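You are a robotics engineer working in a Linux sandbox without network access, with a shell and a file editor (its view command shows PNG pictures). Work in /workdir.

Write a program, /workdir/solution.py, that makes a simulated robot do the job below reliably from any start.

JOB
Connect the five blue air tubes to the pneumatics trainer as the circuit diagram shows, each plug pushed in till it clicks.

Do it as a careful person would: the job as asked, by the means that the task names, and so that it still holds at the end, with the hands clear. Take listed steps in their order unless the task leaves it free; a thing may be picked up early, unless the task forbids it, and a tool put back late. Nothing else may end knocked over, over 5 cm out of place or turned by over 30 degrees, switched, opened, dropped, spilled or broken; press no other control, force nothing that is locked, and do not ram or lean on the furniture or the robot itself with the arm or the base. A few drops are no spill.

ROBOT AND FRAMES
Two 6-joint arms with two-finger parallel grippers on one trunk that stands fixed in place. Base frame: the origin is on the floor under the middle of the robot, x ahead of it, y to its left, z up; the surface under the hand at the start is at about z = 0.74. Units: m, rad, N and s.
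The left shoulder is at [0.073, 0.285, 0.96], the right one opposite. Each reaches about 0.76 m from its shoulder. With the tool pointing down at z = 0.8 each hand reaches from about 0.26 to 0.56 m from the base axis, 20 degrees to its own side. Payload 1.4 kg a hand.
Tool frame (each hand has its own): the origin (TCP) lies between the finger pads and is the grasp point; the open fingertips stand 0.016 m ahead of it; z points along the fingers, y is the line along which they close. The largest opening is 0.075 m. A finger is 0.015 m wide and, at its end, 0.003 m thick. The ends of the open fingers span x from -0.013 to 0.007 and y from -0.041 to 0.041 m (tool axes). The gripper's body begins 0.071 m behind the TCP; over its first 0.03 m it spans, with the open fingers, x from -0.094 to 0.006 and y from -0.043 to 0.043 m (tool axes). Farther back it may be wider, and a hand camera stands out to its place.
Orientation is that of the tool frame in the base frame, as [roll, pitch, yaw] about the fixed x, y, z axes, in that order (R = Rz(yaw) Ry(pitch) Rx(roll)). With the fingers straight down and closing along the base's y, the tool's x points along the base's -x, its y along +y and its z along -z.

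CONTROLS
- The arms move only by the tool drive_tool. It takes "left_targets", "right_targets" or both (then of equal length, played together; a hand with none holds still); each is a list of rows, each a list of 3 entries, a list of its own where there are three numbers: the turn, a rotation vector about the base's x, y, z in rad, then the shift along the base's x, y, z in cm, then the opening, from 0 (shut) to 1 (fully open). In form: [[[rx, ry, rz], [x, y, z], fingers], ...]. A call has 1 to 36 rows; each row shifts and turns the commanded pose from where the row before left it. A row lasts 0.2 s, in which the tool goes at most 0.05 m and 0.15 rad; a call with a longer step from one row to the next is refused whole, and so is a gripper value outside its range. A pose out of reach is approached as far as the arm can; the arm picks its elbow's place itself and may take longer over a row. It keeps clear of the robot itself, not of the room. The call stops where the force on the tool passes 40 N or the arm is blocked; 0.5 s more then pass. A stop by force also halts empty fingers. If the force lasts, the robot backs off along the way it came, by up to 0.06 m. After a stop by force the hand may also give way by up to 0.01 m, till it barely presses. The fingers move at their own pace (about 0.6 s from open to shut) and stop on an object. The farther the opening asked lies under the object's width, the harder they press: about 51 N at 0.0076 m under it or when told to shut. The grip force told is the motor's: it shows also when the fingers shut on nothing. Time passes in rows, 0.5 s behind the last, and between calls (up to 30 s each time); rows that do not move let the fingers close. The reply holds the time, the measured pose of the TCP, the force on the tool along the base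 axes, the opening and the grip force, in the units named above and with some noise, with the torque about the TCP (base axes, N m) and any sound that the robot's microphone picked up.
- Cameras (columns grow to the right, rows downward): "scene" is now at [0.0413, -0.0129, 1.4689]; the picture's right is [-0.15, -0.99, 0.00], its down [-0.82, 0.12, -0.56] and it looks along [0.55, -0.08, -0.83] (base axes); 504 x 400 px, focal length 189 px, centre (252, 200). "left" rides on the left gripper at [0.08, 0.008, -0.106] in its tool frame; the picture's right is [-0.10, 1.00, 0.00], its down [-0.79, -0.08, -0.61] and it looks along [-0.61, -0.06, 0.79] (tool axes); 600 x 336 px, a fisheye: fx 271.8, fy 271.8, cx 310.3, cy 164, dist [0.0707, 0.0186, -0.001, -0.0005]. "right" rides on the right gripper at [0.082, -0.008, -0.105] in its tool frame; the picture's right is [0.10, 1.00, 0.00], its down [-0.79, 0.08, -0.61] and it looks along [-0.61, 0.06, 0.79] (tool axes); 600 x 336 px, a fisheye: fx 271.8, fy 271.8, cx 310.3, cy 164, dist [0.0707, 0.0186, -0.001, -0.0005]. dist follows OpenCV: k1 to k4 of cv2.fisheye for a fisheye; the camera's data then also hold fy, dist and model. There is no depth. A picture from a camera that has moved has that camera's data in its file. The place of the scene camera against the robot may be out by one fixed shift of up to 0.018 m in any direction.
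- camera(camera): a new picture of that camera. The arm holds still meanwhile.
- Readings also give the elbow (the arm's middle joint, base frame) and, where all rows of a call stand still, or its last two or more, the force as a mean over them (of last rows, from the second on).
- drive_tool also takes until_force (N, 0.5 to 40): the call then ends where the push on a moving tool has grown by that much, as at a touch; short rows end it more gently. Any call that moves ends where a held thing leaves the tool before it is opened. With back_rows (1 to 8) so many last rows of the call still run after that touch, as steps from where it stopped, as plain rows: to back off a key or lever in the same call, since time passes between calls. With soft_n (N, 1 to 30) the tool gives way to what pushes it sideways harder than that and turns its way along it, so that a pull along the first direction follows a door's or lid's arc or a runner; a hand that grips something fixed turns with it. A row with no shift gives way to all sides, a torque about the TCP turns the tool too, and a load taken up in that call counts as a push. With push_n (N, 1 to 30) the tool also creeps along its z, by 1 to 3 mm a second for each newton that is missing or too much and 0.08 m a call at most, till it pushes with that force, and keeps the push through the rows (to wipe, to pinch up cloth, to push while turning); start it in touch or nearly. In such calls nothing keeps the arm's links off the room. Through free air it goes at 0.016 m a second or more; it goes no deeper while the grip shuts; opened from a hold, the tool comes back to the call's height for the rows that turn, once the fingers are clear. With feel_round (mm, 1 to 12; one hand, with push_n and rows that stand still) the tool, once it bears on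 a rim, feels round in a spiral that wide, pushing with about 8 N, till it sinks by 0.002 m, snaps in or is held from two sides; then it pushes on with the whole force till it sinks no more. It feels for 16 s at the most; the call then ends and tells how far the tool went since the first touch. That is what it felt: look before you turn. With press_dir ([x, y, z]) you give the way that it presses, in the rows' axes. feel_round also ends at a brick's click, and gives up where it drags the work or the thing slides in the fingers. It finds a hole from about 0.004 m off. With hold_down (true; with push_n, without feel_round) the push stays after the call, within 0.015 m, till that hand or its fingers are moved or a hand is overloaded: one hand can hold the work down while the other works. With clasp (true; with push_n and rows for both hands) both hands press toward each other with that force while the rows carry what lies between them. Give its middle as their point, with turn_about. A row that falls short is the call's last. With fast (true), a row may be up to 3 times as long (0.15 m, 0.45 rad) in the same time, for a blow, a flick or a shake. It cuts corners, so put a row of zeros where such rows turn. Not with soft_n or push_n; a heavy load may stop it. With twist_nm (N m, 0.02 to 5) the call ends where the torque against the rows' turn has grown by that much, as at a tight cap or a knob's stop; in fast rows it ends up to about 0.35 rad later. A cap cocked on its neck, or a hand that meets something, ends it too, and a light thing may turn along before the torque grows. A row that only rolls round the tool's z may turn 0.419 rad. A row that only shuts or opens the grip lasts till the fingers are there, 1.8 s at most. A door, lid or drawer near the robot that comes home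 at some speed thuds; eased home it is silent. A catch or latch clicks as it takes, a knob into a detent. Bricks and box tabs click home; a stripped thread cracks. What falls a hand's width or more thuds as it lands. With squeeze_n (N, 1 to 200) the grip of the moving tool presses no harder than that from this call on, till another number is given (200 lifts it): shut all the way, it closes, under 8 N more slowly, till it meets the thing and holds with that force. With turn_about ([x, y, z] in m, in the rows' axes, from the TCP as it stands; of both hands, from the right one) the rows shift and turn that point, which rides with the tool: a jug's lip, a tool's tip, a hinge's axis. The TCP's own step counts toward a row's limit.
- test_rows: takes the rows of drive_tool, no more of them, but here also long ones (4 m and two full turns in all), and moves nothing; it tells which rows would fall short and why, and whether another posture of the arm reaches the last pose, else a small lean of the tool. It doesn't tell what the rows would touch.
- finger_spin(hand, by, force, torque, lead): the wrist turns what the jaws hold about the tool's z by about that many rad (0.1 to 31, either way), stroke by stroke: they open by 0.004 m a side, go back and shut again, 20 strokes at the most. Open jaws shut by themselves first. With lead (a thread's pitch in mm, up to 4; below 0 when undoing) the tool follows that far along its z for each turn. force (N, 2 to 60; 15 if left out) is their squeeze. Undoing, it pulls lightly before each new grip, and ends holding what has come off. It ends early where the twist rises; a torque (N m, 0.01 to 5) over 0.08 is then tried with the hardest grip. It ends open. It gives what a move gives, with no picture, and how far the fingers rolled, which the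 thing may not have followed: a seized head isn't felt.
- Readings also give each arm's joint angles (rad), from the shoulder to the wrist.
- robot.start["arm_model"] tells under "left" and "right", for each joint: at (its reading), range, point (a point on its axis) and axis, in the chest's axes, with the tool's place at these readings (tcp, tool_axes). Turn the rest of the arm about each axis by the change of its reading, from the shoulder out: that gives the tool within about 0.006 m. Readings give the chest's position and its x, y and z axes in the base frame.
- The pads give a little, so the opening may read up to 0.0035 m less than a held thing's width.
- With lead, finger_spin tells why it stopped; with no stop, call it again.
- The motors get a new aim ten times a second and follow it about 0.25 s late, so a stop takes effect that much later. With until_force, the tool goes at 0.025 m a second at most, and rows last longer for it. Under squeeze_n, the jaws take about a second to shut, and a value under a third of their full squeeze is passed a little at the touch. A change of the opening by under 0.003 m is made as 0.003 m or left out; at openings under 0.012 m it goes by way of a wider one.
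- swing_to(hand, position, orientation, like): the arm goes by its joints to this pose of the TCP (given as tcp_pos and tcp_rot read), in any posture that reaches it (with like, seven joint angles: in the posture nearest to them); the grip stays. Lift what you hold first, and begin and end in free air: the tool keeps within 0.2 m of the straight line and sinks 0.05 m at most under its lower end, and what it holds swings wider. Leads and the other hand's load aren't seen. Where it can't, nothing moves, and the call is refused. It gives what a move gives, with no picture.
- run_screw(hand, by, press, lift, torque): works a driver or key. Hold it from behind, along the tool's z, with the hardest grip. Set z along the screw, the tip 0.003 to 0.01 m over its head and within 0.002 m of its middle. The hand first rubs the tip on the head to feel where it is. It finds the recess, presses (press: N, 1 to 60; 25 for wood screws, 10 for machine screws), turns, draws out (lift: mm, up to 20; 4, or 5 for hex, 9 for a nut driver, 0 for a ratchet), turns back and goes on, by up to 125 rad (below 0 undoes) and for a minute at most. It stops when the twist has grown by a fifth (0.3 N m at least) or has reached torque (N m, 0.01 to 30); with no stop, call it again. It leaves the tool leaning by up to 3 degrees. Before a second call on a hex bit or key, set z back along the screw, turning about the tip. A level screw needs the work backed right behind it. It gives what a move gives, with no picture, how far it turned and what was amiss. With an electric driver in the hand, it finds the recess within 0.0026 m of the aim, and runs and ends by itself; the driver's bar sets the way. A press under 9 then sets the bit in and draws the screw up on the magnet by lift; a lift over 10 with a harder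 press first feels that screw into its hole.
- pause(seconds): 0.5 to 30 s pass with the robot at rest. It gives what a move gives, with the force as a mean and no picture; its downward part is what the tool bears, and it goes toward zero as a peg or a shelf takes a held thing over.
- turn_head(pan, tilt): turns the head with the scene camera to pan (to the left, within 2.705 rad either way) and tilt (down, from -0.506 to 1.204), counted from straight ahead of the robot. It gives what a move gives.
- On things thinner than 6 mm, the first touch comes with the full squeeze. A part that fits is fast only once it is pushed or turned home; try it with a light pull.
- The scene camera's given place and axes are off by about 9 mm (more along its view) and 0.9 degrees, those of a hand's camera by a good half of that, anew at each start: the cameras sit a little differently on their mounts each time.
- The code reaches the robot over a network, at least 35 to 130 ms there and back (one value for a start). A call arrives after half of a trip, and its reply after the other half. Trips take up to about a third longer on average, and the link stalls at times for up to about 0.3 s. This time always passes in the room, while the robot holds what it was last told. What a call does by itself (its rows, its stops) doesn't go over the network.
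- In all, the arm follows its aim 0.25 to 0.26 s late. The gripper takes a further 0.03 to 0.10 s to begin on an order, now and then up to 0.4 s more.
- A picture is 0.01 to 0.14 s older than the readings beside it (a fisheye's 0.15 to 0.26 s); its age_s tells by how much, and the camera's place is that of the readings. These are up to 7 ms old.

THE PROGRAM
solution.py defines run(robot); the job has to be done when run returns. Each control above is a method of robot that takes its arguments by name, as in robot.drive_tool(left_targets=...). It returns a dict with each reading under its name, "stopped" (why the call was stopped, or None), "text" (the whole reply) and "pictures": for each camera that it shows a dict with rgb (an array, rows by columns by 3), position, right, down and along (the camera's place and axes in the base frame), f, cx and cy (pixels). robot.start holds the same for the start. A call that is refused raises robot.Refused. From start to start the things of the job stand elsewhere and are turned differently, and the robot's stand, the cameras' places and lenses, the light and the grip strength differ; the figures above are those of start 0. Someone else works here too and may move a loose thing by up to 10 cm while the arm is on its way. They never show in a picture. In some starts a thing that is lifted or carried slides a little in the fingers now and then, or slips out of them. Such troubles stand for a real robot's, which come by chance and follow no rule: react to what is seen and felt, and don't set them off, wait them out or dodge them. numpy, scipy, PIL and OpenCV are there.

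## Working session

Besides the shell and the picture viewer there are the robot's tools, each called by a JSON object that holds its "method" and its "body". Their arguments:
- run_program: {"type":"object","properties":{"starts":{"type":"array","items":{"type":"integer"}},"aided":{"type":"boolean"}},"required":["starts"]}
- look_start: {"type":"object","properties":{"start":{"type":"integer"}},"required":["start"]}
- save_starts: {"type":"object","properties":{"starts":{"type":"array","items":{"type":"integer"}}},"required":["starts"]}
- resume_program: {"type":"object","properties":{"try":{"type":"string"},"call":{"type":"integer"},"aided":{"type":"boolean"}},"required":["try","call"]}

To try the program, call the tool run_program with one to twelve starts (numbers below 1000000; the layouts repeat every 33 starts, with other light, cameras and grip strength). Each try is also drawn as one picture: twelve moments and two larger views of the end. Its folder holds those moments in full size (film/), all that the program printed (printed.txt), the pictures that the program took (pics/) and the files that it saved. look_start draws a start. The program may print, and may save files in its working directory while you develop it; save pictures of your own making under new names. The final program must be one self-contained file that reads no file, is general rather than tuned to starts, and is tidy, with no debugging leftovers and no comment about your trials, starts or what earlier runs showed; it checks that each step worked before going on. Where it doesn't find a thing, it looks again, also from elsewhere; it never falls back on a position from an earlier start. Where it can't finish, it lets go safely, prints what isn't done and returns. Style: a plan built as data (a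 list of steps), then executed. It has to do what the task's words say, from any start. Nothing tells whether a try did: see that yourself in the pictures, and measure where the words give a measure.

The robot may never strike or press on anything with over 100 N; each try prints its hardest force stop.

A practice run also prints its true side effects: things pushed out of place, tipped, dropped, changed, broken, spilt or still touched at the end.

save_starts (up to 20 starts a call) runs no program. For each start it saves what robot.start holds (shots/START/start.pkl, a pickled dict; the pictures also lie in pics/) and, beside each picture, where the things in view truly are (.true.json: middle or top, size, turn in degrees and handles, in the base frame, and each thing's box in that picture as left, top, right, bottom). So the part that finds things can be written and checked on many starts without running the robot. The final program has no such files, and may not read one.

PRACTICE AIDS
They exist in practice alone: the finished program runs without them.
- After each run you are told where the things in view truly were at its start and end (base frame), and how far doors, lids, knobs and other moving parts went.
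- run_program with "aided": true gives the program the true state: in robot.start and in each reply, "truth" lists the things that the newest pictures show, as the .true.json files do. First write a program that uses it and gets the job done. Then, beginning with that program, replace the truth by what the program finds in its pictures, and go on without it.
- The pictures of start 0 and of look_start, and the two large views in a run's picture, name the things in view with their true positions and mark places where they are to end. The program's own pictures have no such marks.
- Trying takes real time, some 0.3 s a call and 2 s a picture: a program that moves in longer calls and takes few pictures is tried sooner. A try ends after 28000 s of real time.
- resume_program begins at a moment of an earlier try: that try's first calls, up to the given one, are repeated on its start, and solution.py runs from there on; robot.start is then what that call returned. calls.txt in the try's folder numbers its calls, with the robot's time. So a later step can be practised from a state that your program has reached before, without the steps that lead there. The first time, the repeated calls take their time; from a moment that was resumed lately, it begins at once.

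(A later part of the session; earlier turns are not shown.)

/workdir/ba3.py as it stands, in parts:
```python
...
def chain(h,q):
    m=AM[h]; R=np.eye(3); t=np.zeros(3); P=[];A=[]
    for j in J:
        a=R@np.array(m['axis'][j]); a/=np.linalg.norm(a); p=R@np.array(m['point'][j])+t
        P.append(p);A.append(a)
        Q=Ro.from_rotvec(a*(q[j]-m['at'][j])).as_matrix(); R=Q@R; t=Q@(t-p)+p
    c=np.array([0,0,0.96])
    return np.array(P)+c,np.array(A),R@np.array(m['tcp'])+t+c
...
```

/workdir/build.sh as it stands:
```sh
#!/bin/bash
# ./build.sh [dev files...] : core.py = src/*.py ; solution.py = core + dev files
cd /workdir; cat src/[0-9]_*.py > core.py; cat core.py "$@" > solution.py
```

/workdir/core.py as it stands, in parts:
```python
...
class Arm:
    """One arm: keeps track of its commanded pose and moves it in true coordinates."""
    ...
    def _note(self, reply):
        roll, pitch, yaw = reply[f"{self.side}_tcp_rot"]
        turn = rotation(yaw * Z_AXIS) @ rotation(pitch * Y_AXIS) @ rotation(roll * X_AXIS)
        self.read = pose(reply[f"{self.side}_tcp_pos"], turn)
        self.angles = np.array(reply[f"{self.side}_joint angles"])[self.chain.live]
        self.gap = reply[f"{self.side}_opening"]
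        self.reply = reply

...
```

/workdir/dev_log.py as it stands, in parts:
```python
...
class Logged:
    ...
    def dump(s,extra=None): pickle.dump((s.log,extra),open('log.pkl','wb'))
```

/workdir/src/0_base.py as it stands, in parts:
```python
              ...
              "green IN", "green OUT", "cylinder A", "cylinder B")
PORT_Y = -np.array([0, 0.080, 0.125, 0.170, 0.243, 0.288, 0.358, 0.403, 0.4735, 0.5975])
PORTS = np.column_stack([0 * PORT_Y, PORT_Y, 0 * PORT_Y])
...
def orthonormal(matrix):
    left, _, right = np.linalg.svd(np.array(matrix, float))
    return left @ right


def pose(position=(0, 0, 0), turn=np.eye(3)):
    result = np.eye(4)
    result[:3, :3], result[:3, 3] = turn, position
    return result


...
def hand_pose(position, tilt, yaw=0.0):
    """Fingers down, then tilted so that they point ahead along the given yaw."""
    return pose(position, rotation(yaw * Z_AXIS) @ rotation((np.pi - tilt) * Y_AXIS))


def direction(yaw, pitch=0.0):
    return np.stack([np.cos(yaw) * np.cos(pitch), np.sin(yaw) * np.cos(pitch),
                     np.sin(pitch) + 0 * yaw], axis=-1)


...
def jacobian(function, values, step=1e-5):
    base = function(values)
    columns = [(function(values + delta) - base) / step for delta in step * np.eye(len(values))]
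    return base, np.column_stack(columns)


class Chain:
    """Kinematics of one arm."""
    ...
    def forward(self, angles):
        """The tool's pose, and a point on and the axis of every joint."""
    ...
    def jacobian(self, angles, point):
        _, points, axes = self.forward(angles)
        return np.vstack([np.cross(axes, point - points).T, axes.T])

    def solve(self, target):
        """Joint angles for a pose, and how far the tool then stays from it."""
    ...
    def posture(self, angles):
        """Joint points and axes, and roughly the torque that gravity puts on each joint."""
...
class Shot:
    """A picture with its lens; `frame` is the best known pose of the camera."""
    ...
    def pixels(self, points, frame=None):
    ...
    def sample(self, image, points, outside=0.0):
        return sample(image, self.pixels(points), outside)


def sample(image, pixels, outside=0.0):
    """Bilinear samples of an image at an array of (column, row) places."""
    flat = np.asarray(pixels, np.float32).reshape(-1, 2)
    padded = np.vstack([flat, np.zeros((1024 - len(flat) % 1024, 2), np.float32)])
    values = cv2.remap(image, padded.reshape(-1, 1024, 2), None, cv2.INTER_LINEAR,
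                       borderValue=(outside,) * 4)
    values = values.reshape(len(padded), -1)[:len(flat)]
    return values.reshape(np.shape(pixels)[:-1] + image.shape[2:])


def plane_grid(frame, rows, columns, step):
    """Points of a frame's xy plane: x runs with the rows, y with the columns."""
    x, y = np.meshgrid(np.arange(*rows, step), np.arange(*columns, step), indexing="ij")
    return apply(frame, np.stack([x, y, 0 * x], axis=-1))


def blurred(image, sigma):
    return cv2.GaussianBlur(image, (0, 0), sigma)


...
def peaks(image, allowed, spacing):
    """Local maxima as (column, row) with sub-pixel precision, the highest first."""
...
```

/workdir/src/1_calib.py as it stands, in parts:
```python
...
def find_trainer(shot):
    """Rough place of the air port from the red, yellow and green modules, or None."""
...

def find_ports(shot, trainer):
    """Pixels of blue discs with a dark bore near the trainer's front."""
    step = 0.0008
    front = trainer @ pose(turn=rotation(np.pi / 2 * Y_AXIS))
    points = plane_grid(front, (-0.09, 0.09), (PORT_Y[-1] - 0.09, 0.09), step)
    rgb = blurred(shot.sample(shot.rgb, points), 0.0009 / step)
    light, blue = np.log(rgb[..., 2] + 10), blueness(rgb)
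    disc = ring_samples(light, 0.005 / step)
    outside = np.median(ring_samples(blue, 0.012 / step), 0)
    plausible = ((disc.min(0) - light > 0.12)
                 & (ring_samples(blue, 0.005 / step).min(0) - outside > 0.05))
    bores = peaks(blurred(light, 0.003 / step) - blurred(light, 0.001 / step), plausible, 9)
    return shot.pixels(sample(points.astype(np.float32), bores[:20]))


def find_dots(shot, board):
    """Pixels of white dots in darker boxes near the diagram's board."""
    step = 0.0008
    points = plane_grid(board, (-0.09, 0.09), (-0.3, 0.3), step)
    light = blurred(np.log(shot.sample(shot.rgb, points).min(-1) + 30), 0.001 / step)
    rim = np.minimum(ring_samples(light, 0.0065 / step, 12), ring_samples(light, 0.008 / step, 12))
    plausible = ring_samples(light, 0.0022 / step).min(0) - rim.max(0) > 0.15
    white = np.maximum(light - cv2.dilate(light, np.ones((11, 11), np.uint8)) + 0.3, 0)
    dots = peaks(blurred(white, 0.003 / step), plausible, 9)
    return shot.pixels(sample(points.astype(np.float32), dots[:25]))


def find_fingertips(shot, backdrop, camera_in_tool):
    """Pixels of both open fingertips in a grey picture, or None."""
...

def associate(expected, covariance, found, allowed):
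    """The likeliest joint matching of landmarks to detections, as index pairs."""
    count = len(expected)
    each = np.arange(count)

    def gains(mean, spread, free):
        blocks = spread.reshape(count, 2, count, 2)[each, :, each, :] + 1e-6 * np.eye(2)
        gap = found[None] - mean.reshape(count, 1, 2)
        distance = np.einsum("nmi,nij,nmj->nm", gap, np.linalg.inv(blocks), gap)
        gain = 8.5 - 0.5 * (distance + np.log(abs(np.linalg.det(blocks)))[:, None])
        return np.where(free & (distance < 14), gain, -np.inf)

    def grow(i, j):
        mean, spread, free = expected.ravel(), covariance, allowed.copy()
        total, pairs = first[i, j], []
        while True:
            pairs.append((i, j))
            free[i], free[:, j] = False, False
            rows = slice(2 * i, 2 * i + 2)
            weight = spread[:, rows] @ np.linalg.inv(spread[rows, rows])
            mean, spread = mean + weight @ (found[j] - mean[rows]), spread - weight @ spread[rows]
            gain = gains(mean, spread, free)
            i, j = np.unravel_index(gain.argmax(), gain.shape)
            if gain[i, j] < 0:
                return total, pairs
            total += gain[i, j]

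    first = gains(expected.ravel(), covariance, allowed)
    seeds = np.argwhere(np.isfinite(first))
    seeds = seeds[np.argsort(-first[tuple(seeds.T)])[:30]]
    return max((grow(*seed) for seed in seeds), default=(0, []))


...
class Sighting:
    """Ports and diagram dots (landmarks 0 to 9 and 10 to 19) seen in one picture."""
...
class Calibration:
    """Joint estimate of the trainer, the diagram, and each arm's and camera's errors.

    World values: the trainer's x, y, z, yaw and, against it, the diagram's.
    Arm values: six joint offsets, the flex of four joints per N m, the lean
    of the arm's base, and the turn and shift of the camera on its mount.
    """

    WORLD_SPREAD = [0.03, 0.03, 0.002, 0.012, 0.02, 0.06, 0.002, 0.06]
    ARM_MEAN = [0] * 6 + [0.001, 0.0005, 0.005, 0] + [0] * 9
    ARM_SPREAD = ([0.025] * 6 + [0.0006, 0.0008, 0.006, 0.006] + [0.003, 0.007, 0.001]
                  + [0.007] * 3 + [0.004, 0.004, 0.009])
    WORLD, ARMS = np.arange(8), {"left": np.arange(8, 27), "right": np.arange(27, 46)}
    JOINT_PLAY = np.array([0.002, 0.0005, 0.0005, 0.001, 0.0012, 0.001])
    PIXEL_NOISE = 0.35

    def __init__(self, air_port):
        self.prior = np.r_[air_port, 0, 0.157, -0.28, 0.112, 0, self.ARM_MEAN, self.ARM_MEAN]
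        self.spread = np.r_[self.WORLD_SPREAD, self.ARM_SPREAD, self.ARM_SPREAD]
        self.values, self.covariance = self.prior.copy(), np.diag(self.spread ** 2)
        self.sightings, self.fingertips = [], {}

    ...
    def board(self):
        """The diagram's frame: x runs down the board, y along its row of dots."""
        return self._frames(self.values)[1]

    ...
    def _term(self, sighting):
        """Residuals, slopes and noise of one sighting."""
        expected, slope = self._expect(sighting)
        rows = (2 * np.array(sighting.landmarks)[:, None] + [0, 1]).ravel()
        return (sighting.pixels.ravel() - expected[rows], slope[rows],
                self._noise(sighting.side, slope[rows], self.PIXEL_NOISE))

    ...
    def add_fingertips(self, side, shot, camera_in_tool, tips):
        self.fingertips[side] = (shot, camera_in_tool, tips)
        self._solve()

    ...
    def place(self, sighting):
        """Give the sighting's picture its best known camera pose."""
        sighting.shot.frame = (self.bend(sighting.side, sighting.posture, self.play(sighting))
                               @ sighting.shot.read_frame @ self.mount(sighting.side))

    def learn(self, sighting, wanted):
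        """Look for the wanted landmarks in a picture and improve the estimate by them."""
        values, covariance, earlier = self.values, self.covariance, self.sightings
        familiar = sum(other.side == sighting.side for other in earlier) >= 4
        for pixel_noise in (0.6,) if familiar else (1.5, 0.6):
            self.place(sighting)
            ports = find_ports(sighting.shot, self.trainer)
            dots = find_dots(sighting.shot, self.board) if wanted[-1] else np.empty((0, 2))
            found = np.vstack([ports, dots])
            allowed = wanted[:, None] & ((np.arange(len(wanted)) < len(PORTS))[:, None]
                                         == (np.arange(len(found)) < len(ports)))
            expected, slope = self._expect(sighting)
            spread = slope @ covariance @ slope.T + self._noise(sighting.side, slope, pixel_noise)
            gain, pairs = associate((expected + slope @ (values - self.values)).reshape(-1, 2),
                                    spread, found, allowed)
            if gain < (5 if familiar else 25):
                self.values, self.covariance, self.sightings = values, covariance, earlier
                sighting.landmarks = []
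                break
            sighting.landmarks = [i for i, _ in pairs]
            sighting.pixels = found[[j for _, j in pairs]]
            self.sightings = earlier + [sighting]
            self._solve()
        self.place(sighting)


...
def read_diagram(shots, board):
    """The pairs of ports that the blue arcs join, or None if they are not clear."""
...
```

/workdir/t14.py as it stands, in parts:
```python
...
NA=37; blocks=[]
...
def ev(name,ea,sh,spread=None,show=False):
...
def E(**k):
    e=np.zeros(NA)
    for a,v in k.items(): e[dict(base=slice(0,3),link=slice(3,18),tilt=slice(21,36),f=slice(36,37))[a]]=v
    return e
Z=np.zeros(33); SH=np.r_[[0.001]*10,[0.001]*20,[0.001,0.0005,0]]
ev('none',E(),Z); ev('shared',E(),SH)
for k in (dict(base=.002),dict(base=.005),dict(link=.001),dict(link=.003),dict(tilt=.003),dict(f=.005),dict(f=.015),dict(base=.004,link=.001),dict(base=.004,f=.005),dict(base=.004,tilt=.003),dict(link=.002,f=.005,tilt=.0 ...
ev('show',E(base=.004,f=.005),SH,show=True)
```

View /workdir/v/a.png

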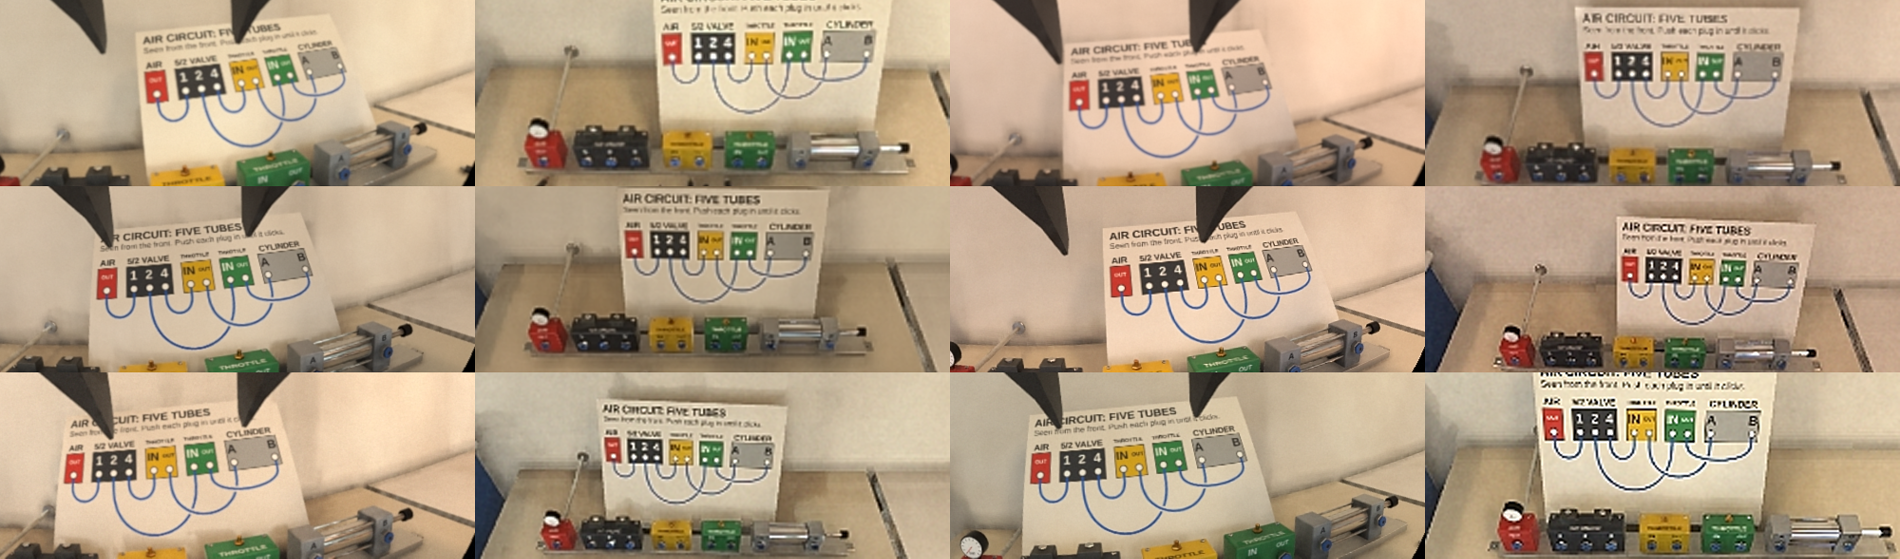

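```bash
cd /workdir; cat > replay.py <<'E'
import pickle
from core import *
import core,lib
def load(run,learn=True,verbose=False):
    """re-run the calibration offline on a logged run; returns calibration, sightings (with .truth, .gap, .tool)"""
    log,ex=pickle.load(open(f'runs/{run}/log.pkl','rb')); S=log[0][2]
    class R: start=S
    arms={h:Arm(R,h) for h in('left','right')}; C=None; back={}; out=[]
    for n,k,r in log[1:]:
        if n!='camera':
            for a in arms.values(): a._note(r)
            continue
        h=k['camera']; sh=Shot(r['pictures'][h])
        if h=='scene':
            if C is None: C=Calibration(find_trainer(sh))
            continue
        a=arms[h]; a.calibration=C; s=Sighting(h,sh,a.chain.posture(a.angles)); C.learn(s,np.ones(20,bool)); s.truth=r.get('truth'); s.gap=a.gap; s.read=a.read; s.cit=a.camera_in_tool; out.append(s)
        if a.gap>0.07 and sum(o.side==h for o in out)<=7:
            back[h]=np.maximum(back.get(h,0),sh.rgb.mean(2)); tips=find_fingertips(sh,back[h],a.camera_in_tool)
            if tips is not None: C.add_fingertips(h,sh,a.camera_in_tool,tips)
    for s in out: C.place(s)
    return C,out
E
cat > t16.py <<'E'
from replay import *
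import sys
from multiprocessing import Pool
np.set_printoptions(suppress=True,linewidth=190,precision=3)
def f(st):
    C,ss=load(f'018_start{st}'); T=[C._term(s) for s in C.sightings]
    core.debug=lambda *a:None
    d=read_diagram([s.shot for s in ss if sum(i>=10 for i in s.landmarks)>=4],C.board)
    for s in ss: s.shot.rgb=s.shot.rgb.astype(np.uint8)
    pickle.dump((C,ss),open(f'/tmp/cal{st}.pkl','wb'))
    return st,C.values[:8],round(sum(r@np.linalg.solve(n,r) for r,_,n in T)/sum(len(r) for r,_,_ in T),2),sum(len(s.landmarks) for s in ss[:22]),d
for r in Pool(2).map(f,[int(a) for a in sys.argv[1:]]): print(*r)
E
export OMP_NUM_THREADS=1 OPENBLAS_NUM_THREADS=1; python3 t16.py 18 25 30 12
python3 - <<'E'
s=open('src/1_calib.py').read()
s=s.replace('''def find_ports(shot, trainer):
    """Pixels of blue discs with a dark bore near the trainer's front."""''','''def colours_around(rgb, places, radius):
    """The module colour that surrounds each place in a picture."""
    circle = radius * direction(np.arange(16) * np.pi / 8)[:, :2]
    red, green, blue = np.moveaxis(np.log(sample(rgb, places[:, None] + circle) + 10), -1, 0)
    shares = [np.median(excess, -1) for excess in
              (red - green - 0.55, np.minimum(red, green) - blue - 0.7, green - red - 0.2, 0 * red)]
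    return np.array(["red", "yellow", "green", "grey"])[np.argmax(shares, 0)]


def find_ports(shot, trainer):
    """Pixels and module colours of blue discs with a dark bore near the trainer's front."""''')
s=s.replace('''    bores = peaks(blurred(light, 0.003 / step) - blurred(light, 0.001 / step), plausible, 9)
    return shot.pixels(sample(points.astype(np.float32), bores[:20]))''','''    bores = peaks(blurred(light, 0.003 / step) - blurred(light, 0.001 / step), plausible, 9)[:20]
    return (shot.pixels(sample(points.astype(np.float32), bores)),
            colours_around(rgb, bores, 0.016 / step))''')
s=s.replace('''    """Pixels of white dots in darker boxes near the diagram's board."""
    step = 0.0008
    points = plane_grid(board, (-0.09, 0.09), (-0.3, 0.3), step)
    light = blurred(np.log(shot.sample(shot.rgb, points).min(-1) + 30), 0.001 / step)''','''    """Pixels and box colours of white dots near the diagram's board."""
    step = 0.0008
    points = plane_grid(board, (-0.09, 0.09), (-0.42, 0.42), step)
    rgb = shot.sample(shot.rgb, points)
    light = blurred(np.log(rgb.min(-1) + 30), 0.001 / step)''')
s=s.replace('''plausible, 9)
    return shot.pixels(sample(points.astype(np.float32), dots[:25]))''','''plausible, 9)[:25]
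    return (shot.pixels(sample(points.astype(np.float32), dots)),
            colours_around(rgb, dots, 0.010 / step))''')
s=s.replace('''def associate(expected, covariance, found, allowed):
    """The likeliest joint matching of landmarks to detections, as index pairs."""''','''def associate(expected, covariance, found, odds):
    """The likeliest joint matching of landmarks to detections: its log odds and index pairs."""''')
s=s.replace("gain = 8.5 - 0.5 * (distance","gain = odds - 0.5 * (distance").replace("covariance, allowed.copy()","covariance, np.isfinite(odds)").replace("covariance, allowed)\n    seeds","covariance, np.isfinite(odds))\n    seeds")
s=s.replace('''            ports = find_ports(sighting.shot, self.trainer)
            dots = find_dots(sighting.shot, self.board) if wanted[-1] else np.empty((0, 2))
            found = np.vstack([ports, dots])
            allowed = wanted[:, None] & ((np.arange(len(wanted)) < len(PORTS))[:, None]
                                         == (np.arange(len(found)) < len(ports)))
''','''            found, odds = self._detect(sighting.shot, wanted)
''').replace("spread, found, allowed)","spread, found, odds)")
s=s.replace('''    def learn(self''','''    def _detect(self, shot, wanted):
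        """Detected pixels, and the log odds that each shows each wanted landmark."""
        found, colours = find_ports(shot, self.trainer)
        same_kind = (np.arange(len(wanted)) < len(PORTS))[:, None].repeat(len(found), 1)
        if wanted[len(PORTS):].any():
            dots, dot_colours = find_dots(shot, self.board)
            is_dot = (np.arange(len(wanted)) >= len(PORTS))[:, None].repeat(len(dots), 1)
            found, colours = np.vstack([found, dots]), np.r_[colours, dot_colours]
            same_kind = np.hstack([same_kind, is_dot])
        odds = np.where(np.array(2 * PORT_COLOURS)[:, None] == colours, 9.0, 3.0)
        return found, np.where(same_kind & wanted[:, None], odds, -np.inf)

    def learn(self''')
s=s.replace("0.012, 0.02, 0.06, 0.002, 0.06]","0.012, 0.02, 0.1, 0.002, 0.06]").replace("0.157, -0.28, 0.112","0.157, -0.3, 0.112").replace("[:30]]","[:50]]")
open('src/1_calib.py','w').write(s)
s=open('src/0_base.py').read()
s=s.replace('PORT_Y = ','PORT_COLOURS = ("red", "grey", "grey", "grey", "yellow", "yellow", "green", "green", "grey", "grey")\nPORT_Y = ',1)
s=s.replace("values = values.reshape(len(padded), -1)[:len(flat)]\n    return values.reshape(np.shape(pixels)[:-1] + image.shape[2:])","values = values.reshape((len(padded),) + image.shape[2:])[:len(flat)]\n    return values.reshape(np.shape(pixels)[:-1] + image.shape[2:])")
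open('src/0_base.py','w').write(s)
E
./build.sh; time python3 t16.py 0 5 6 9 11 12 15 18 24 25 30 31
```

```text
18 [ 0.54   0.312  0.785  0.009  0.174 -0.296  0.114  0.029] 2.21 190 None
25 [ 0.557  0.331  0.782 -0.047  0.162 -0.298  0.113  0.006] 1.72 200 None
30 [ 0.556  0.287  0.783 -0.038  0.159 -0.362  0.114 -0.011] 2.2 183 None
12 [ 0.533  0.271  0.783  0.02   0.166 -0.372  0.112  0.031] 0.24 145 [(0, 1), (2, 6), (3, 4), (5, 8), (7, 9)]
0 [ 0.522  0.198  0.784 -0.007  0.171 -0.294  0.112 -0.057] 0.35 227 [(0, 1), (2, 6), (3, 4), (5, 8), (7, 9)]
5 [ 0.533  0.299  0.784 -0.016  0.176 -0.33   0.112  0.015] 0.43 229 [(0, 1), (2, 6), (3, 4), (5, 8), (7, 9)]
6 [ 0.532  0.368  0.783  0.026  0.17  -0.307  0.113 -0.052] 0.4 213 [(0, 1), (2, 6), (3, 4), (5, 8), (7, 9)]
9 [ 0.528  0.256  0.784  0.002  0.176 -0.244  0.112 -0.016] 0.4 223 [(0, 1), (2, 6), (3, 4), (5, 8), (7, 9)]
11 [ 0.547  0.303  0.783 -0.009  0.172 -0.31   0.113 -0.065] 0.42 210 [(0, 1), (2, 6), (3, 4), (5, 8), (7, 9)]
12 [ 0.532  0.315  0.783  0.017  0.166 -0.417  0.112  0.031] 0.36 203 [(0, 1), (2, 6), (3, 4), (5, 8), (7, 9)]
15 [ 0.525  0.311  0.786  0.013  0.163 -0.324  0.113  0.031] 0.47 239 [(0, 1), (2, 6), (3, 4), (5, 8), (7, 9)]
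18 [ 0.542  0.308  0.784  0.001  0.177 -0.367  0.113  0.008] 0.31 219 [(0, 1), (2, 6), (3, 4), (5, 8), (7, 9)]
24 [ 0.544  0.297  0.783 -0.016  0.156 -0.293  0.113  0.001] 0.31 228 [(0, 1), (2, 6), (3, 4), (5, 8), (7, 9)]
25 [ 0.559  0.329  0.782 -0.053  0.162 -0.368  0.113 -0.023] 0.28 235 [(0, 1), (2, 6), (3, 4), (5, 8), (7, 9)]
30 [ 0.557  0.286  0.784 -0.041  0.159 -0.434  0.113 -0.033] 0.33 220 [(0, 1), (2, 6), (3, 4), (5, 8), (7, 9)]
31 [ 0.534  0.251  0.784 -0.008  0.158 -0.269  0.113  0.026] 0.32 227 [(0, 1), (2, 6), (3, 4), (5, 8), (7, 9)]
real	0m31.424s
user	0m57.548s
sys	0m3.717s
```

```bash
cd /workdir; export OMP_NUM_THREADS=2; python3 - <<'E'
import pickle
from core import *
Cs=[]
for st in (0,5,6,11,12,15,24,25,30):
    C,ss=pickle.load(open(f'/tmp/cal{st}.pkl','rb'))
    for s in ss: s.shot.rgb=None
    Cs.append(C)
pickle.dump(Cs,open('/tmp/Cs.pkl','wb'))
E
sed -i "s/^for k in (dict(base=.002).*/for k in (dict(base=.003),dict(base=.006),dict(base=.012),dict(link=.001),dict(link=.003),dict(tilt=.003),dict(f=.005),dict(base=.008,link=.001),dict(base=.008,tilt=.003)): ev(str(k),E(**k),SH)/; s/^ev('show',E(base=.004,f=.005)/ev('show',E(base=.008)/; s/'z',np.array(\[C.prior\[2\].*/)/" t14.py; python3 t14.py | cut -c1-190
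```

```text
none -1970.1 yaw [ -7.14 -15.94  25.82  -9.09  17.32  13.27 -16.39 -52.71 -41.33]
shared -1920.2 yaw [ -6.27 -14.45  28.2   -7.4   18.04  15.19 -14.7  -51.7  -41.25]
{'base': 0.003} -1882.2 yaw [ -4.21 -10.79  18.06  -4.81  11.87  10.52 -10.85 -36.92 -27.86]
{'base': 0.006} -1882.2 yaw [ -1.9   -5.72   8.33  -2.15   4.43   6.1   -5.7  -20.26 -14.  ]
{'base': 0.012} -1893.6 yaw [-0.37 -2.25  1.93 -0.37 -0.53  3.17 -2.24 -9.13 -4.86]
{'link': 0.001} -1932.1 yaw [ -6.14 -15.72  27.42  -7.54  18.36  14.71 -15.34 -52.53 -40.99]
{'link': 0.003} -2005.4 yaw [ -6.22 -15.56  27.51  -7.34  18.32  13.78 -15.78 -52.07 -40.03]
{'tilt': 0.003} -1949.3 yaw [ -6.42 -14.97  27.25  -7.83  17.63  14.94 -15.35 -51.53 -41.92]
{'f': 0.005} -1931.4 yaw [ -6.49 -14.17  28.17  -7.31  18.98  15.57 -14.8  -51.82 -41.32]
{'base': 0.008, 'link': 0.001} -1911.1 yaw [ -1.32  -4.01   5.24  -0.95   2.13   4.27  -3.96 -14.54  -9.11]
{'base': 0.008, 'tilt': 0.003} -1916.5 yaw [ -1.29  -4.4    4.79  -1.84   1.95   4.38  -4.09 -14.66  -9.5 ]
show -1885.4 yaw [ -1.11  -3.96   5.04  -1.24   1.89   4.6   -3.93 -14.57  -9.3 ]
ports [-0.03 -0.16 -0.19 -0.22  0.19  0.19  0.14  0.11  0.05 -0.07] 
dots y [-0.39 -0.41 -0.29 -0.29  0.1   0.11  0.21  0.3   0.18  0.45] 
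dots x [ 0.04 -0.02 -0.02  0.08  0.09  0.14  0.06 -0.04 -0.01 -0.06] tip [-0.26  0.31  0.  ]
[ 520.53  201.47  784.82   -1.11  171.18 -294.12  111.67  -56.9 ]
    [ -5.6    5.39   3.78  62.63 -14.77  70.87   0.46  -0.15   6.77  -1.2   -3.72  -2.96   0.01  -4.67   2.33   0.12  -3.06   2.55 -12.14] [-1.39  0.62  1.59]
    [  -4.89    2.37    4.79   68.16  -10.72 -113.43    0.49    0.3     8.05    3.85   -3.02    0.19   -0.01   -4.36    2.89    9.16   -2.44    9.29   -1.64] [2.07 0.69 1.32]
[ 529.31  304.05  784.6    -3.96  175.91 -329.59  111.59   15.06]
    [ 6.68  6.39  4.34 15.39  7.42 29.48  0.48 -0.19  9.17  4.12 -0.93 -0.73 -0.01 -8.49  4.81  3.97  1.86  0.48 -5.48] [-2.69  1.63  4.48]
    [ -5.7    6.7    2.31  55.86 -14.64   4.16   0.75  -0.03   8.22  -0.4   -0.49  -3.06  -0.01   0.96  -1.22   4.07  -1.    -2.81  -1.03] [ 4.89 -1.92  1.93]
[ 538.46  357.13  784.59    5.04  170.71 -307.19  112.    -51.56]
    [ -5.68   3.1    2.68  13.93   8.36 -14.24   0.99   1.15   6.6    4.55  -0.24  -8.46   0.01   1.08 -13.88   4.64   0.7    2.37  -6.1 ] [ 6.87 -1.46  3.12]
    [ 12.51  -7.65  -3.69 -47.42  24.03   2.87   0.74   0.33   6.89   2.36  -0.85   7.16   0.02   4.1   -1.79  -2.66   1.23   1.22  -1.38] [-7.38  0.62  3.41]
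[ 543.4   306.85  784.45   -1.24  172.16 -310.26  111.86  -64.52]
    [  0.17  -0.98   3.18 -36.93  11.62  38.04   0.65   0.26   6.68   0.48  -0.18  -1.35  -0.    -7.67   0.59  -9.22  -2.38  -4.21   1.24] [-1.52  1.78  4.42]
    [ -4.19  13.86  -5.66 -10.32 -22.59  12.99   0.18   0.28   7.42  -1.05  -1.46  -2.87  -0.01   4.88  -4.26  -1.4   -1.8    1.22  -6.03] [ 2.54 -0.74  4.58]
[ 536.48  307.33  784.46    1.89  165.88 -416.75  111.36   29.49]
    [ -7.96   8.49  -3.26  30.33 -14.26 -37.16   0.61  -0.27   7.53   2.54   0.72  -4.44   0.01  -3.62  -1.23  -3.59  -5.3   -5.68  -5.97] [6.2  0.36 2.3 ]
    [ 10.41  -2.14   9.88 -33.66  18.59  51.52   1.09  -0.31   7.03  -1.05   1.35  -1.78   0.02   0.5    7.8   -2.92   2.     1.88   6.12] [-4.8  -0.41  6.33]
[ 526.83  307.08  784.98    4.6   162.05 -324.33  112.26   30.3 ]
    [-16.35   0.6   -3.25  61.08 -29.15  59.61   0.96   0.19   7.27   1.92   1.59  -0.1    0.03  -0.84  -2.99   5.44  -5.14  -1.92   1.33] [ 3.24  4.04 -0.54]
    [-16.01   0.24   1.84  17.45 -64.09  10.9    0.69   0.22   5.53   3.39  -5.77  -3.18  -0.03 -12.13  -1.98  -6.33  -3.23   0.07   9.12] [-3.15 -3.53  0.83]
[ 539.66  303.35  784.47   -3.93  156.17 -293.07  111.57    1.37]
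    [ -0.27   4.51  -1.42 -26.18 -12.73  14.63   0.43   0.27   6.54   0.92   1.86   0.8    0.    -5.43   3.61   5.47  -0.4   -0.15  -6.71] [-3.49  1.67  5.41]
    [-5.02 13.29 -4.69 20.61  0.21 39.76  0.49 -0.21  7.61 -1.07  0.88 -5.03 -0.01  0.79  2.84  1.69  2.47 -0.6  -1.17] [ 4.26 -0.82  3.  ]
[ 545.18  347.42  784.15  -14.57  162.85 -368.    111.39  -23.24]
    [ 11.33   0.31  17.16 -99.77 -20.59 -30.47   0.62  -0.13   5.25   2.05   1.73  -1.37  -0.02  -1.54   0.59  -3.84   0.1   -1.08  -1.94] [-11.59   1.2    9.08]
    [-5.51  9.92 16.41 39.92 17.04 -7.31  0.68 -0.21  7.37  0.89 -0.65 -6.69 -0.01  6.19 13.54 -3.55  0.5   4.06 -7.45] [13.09 -1.55  4.79]
[ 545.5   302.49  784.75   -9.3   158.52 -433.45  112.6   -35.  ]
    [  6.57  -6.99  -2.73 -68.68  -0.03   9.83   0.78  -0.28   5.56   1.31  -2.17   3.59  -0.01  -2.5    2.83   3.98   2.61   2.57  -1.51] [-10.87   1.87   2.99]
    [-4.44  3.86  8.37 17.89  0.6  15.84  0.59  0.18  5.46  2.17 -0.58 -7.8  -0.01 -2.57  9.    8.33  1.25  5.54 -0.74] [ 9.47 -1.02  0.9 ]
```

```bash
cd /workdir; export OMP_NUM_THREADS=2; python3 - <<'E'
s=open('t14.py').read(); s=s[:s.index("Z=np.zeros(33)")]
s+='''
SH=np.r_[[0.001]*10,[0.001]*20,[0.001,0.0005,0]]
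for base in (0,0.004):
    sp=Cs[0].spread.copy(); ea=E(base=base)
    for it in range(25):
        s=np.r_[np.tile(np.r_[sp,ea,ea],len(Cs)),SH]; P=np.linalg.inv(np.eye(tot)+s[:,None]*H*s); x=s*(P@(s*g)); dof=(1-np.diag(P))[:-33].reshape(len(Cs),n); X=x[:-33].reshape(len(Cs),n)
        new=np.sqrt(((X[:,8:27]**2).sum(0)+(X[:,27:46]**2).sum(0))/((dof[:,8:27]+dof[:,27:46]).sum(0)+1e-9)); sp[8:]=np.tile(np.maximum(new,1e-5),2)
        if base: ea[:3]=np.sqrt(((X[:,46:49]**2).sum(0)+(X[:,46+NA:49+NA]**2).sum(0))/((dof[:,46:49]+dof[:,46+NA:49+NA]).sum(0)+1e-9))+1e-6
    ev(f'base {base}',ea,SH,sp); print(sp[8:27]*1e3,ea[:3]*1e3); print('mean',((X[:,8:27]+X[:,27:46]).mean(0)/2+Cs[0].prior[8:27])*1e3); print('z',X[:,2]*1e3,'x',(X[:,0]+X[:,4]+[C.prior[0]+C.prior[4] for C in Cs])*1e3, x[-33:]*1e3)
'''
open('t17.py','w').write(s)
E
python3 t17.py
```

```text
base 0 -1846.7 yaw [ -6.51 -14.98  28.29  -9.23  20.48  16.12 -16.31 -53.96 -42.36]
[28.3   5.57  6.43 47.41 20.97 41.65  0.3   0.37  0.16  2.07  2.88  6.43  1.37  5.25  6.83  5.13  2.5   3.77  5.66] [0. 0. 0.]
mean [-3.31 -0.53  2.63  6.25 -5.87  7.83  0.79  0.42  5.    0.25 -0.91 -3.83 -0.02 -2.55  1.29  0.72 -0.66  1.49 -2.93]
z [-0.31 -0.94 -1.8  -2.09 -1.75  0.97 -1.67 -2.88 -0.6 ] x [691.4  706.79 699.6  716.75 695.03 685.75 698.21 720.62 714.23] [-0.28 -0.37 -0.35 -0.33  0.16  0.21  0.26  0.25  0.26  0.13 -0.51 -0.49 -0.35 -0.33  0.09  0.12  0.25  0.35  0.26  0.56 -0.02 -0.09 -0.08  0.01  0.02  0.07 -0.02 -0.11 -0.09 -0.15 -1.07
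  0.62  0.  ]
base 0.004 -1776.1 yaw [-1.29  0.84 -2.54  0.68 -5.45  3.96 -1.66 -6.9  -4.15]
[ 8.06  0.73  6.28 48.38 21.38 42.32  0.27  0.17  0.01  0.01  2.38  4.02  0.32  5.24  6.85  5.37  2.48  3.67  5.68] [11.7   2.02  2.17]
mean [-2.37  0.    1.89  6.1  -6.07  8.48  0.81  0.48  5.    0.   -0.68 -1.82  0.   -2.45  1.24  0.76 -0.66  1.29 -2.84]
z [-0.4  -1.17 -1.79 -2.17 -2.25 -0.06 -1.8  -3.53 -1.38] x [691.59 704.29 711.18 714.94 705.01 688.78 694.67 707.02 702.  ] [-0.09 -0.21 -0.23 -0.26  0.18  0.18  0.15  0.13  0.11  0.03 -0.42 -0.43 -0.31 -0.31  0.09  0.11  0.22  0.31  0.21  0.5   0.01 -0.05 -0.04  0.05  0.06  0.12  0.04 -0.05 -0.02 -0.06 -0.82
  0.55  0.  ]
```

```bash
cd /workdir; export OMP_NUM_THREADS=2; python3 - <<'E'
s=open('t17.py').read(); s=s[:s.index("for base in (0,0.004)")]
s+='''
sts=(0,5,6,11,12,15,24,25,30); H0,g0=H.copy(),g.copy()
def run(name,where,k,base):
    global H,g
    T=np.eye(tot)
    for c,st in enumerate(sts):
        S=pickle.load(open(f'shots/{st}/start.pkl','rb')); chest=pose(S['chest position'],orthonormal(S['chest axes']).T)
        for a,h in enumerate(('left','right')):
            ch=Chain(S['arm_model'][h],chest); q=ch.zero if where is None else ch.solve(hand_pose(np.array(where)*[1,1-2*a,1],0))[0]
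            Jv=ch.jacobian(q,ch.forward(q)[0][:3,3])[:3]; o=c*n+46+a*NA; T[o:o+3,c*n+8+19*a:c*n+14+19*a]=-k*Jv
    H=T.T@H0@T; g=T.T@g0
    sp=Cs[0].spread.copy(); ea=E(base=base)
    for it in range(8):
        s=np.r_[np.tile(np.r_[sp,ea,ea],len(Cs)),SH]; P=np.linalg.inv(np.eye(tot)+s[:,None]*H*s); x=s*(P@(s*g)); dof=(1-np.diag(P))[:-33].reshape(len(Cs),n); X=x[:-33].reshape(len(Cs),n)
        new=np.sqrt(((X[:,8:27]**2).sum(0)+(X[:,27:46]**2).sum(0))/((dof[:,8:27]+dof[:,27:46]).sum(0)+1e-9)); sp[8:]=np.tile(np.maximum(new,1e-5),2)
        ea[:3]=np.sqrt(((X[:,46:49]**2).sum(0)+(X[:,46+NA:49+NA]**2).sum(0))/((dof[:,46:49]+dof[:,46+NA:49+NA]).sum(0)+1e-9))+1e-6
    ev(name,ea,SH,sp); print('  ',sp[8:27]*1e3,ea[:3]*1e3); print('  mean',((X[:,8:27]+X[:,27:46]).mean(0)/2+Cs[0].prior[8:27])*1e3);print('  z',X[:,2]*1e3,'x',(X[:,0]+X[:,4]+[C.prior[0]+C.prior[4] for C in Cs])*1e3)
run('start',None,1,0.003); run('nominal',[0.4,0.3,0.85],1,0.003); run('nominal2',[0.4,0.15,0.85],1,0.003)
'''
open('t18.py','w').write(s)
E
python3 t18.py
```

```text
start -1764.5 yaw [ 0.59  0.44 -1.33  1.68 -4.88  0.48 -1.66 -8.7  -5.28]
   [ 7.61  1.81  6.36 48.71 21.39 42.44  0.29  0.33  0.31  0.46  2.42  3.35  1.74  5.48  6.85  5.41  2.48  3.67  5.72] [2.37 5.59 0.78]
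  mean [-2.08  0.22  2.64  5.73 -6.16  8.63  0.79  0.41  5.04  0.01 -0.77 -1.67 -0.02 -2.37  1.31  0.77 -0.67  1.31 -2.89]
  z [-1.82 -2.35 -2.04 -2.42 -2.99 -0.92 -2.65 -2.36 -1.25] x [704.47 711.14 708.06 708.76 703.39 696.37 693.39 702.56 698.27]
nominal -1736.7 yaw [-3.68 -0.73 -2.7   0.01  0.22  0.17  0.4   0.9  -0.49]
   [ 7.4   1.82  6.55 48.49 21.41 42.31  0.29  0.26  0.27  0.43  2.4   3.62  0.09  5.45  6.79  5.41  2.49  3.69  5.73] [0.12 0.55 0.14]
  mean [-2.17  0.26  2.63  5.61 -6.19  8.6   0.79  0.43  5.03  0.01 -0.67 -2.    0.   -2.38  1.25  0.77 -0.66  1.34 -2.87]
  z [-2.18 -2.43 -2.2  -2.25 -3.1  -1.47 -2.52 -2.62 -1.15] x [708.7  712.52 707.96 708.57 702.03 698.7  692.46 700.15 696.15]
nominal2 -1748.8 yaw [-5.56 -0.74 -0.5   3.41  1.89  4.71 -2.52 -7.04 -3.48]
   [ 7.24  1.4   6.35 48.69 21.43 42.33  0.29  0.22  0.28  0.46  2.44  3.5   1.52  5.47  6.85  5.41  2.48  3.69  5.71] [0.19 4.15 0.13]
  mean [-2.06  0.22  2.47  5.67 -6.17  8.61  0.79  0.45  5.03  0.01 -0.72 -1.97  0.05 -2.41  1.28  0.77 -0.66  1.33 -2.87]
  z [-2.2  -2.44 -2.03 -2.43 -3.18 -1.97 -2.69 -2.59 -1.21] x [707.77 711.96 706.88 707.89 701.43 697.29 693.29 703.04 697.45]
```

```bash
cd /workdir; ls; wc -l src/*.py; cat build.sh
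```

```text
am1.py
ba.py
ba2.py
ba3.py
body.py
body_push.py
build.sh
core.py
dev_cal.py
dev_log.py
head.py
lib.py
pics
replay.py
runs
shots
solution.py
src
start0
stats.py
t1.py
t10.py
t11.py
t12.py
t13.py
t14.py
t15.py
t16.py
t17.py
t18.py
t2.py
t3.py
t4.py
t5.py
t6.py
t7.py
t8.py
t9.py
v
  258 src/0_base.py
  315 src/1_calib.py
  105 src/3_arm.py
   95 src/4_job.py
    5 src/9_debug.py
  778 total
#!/bin/bash
# ./build.sh [dev files...] : core.py = src/*.py ; solution.py = core + dev files
cd /workdir; cat src/[0-9]_*.py > core.py; cat core.py "$@" > solution.py
```

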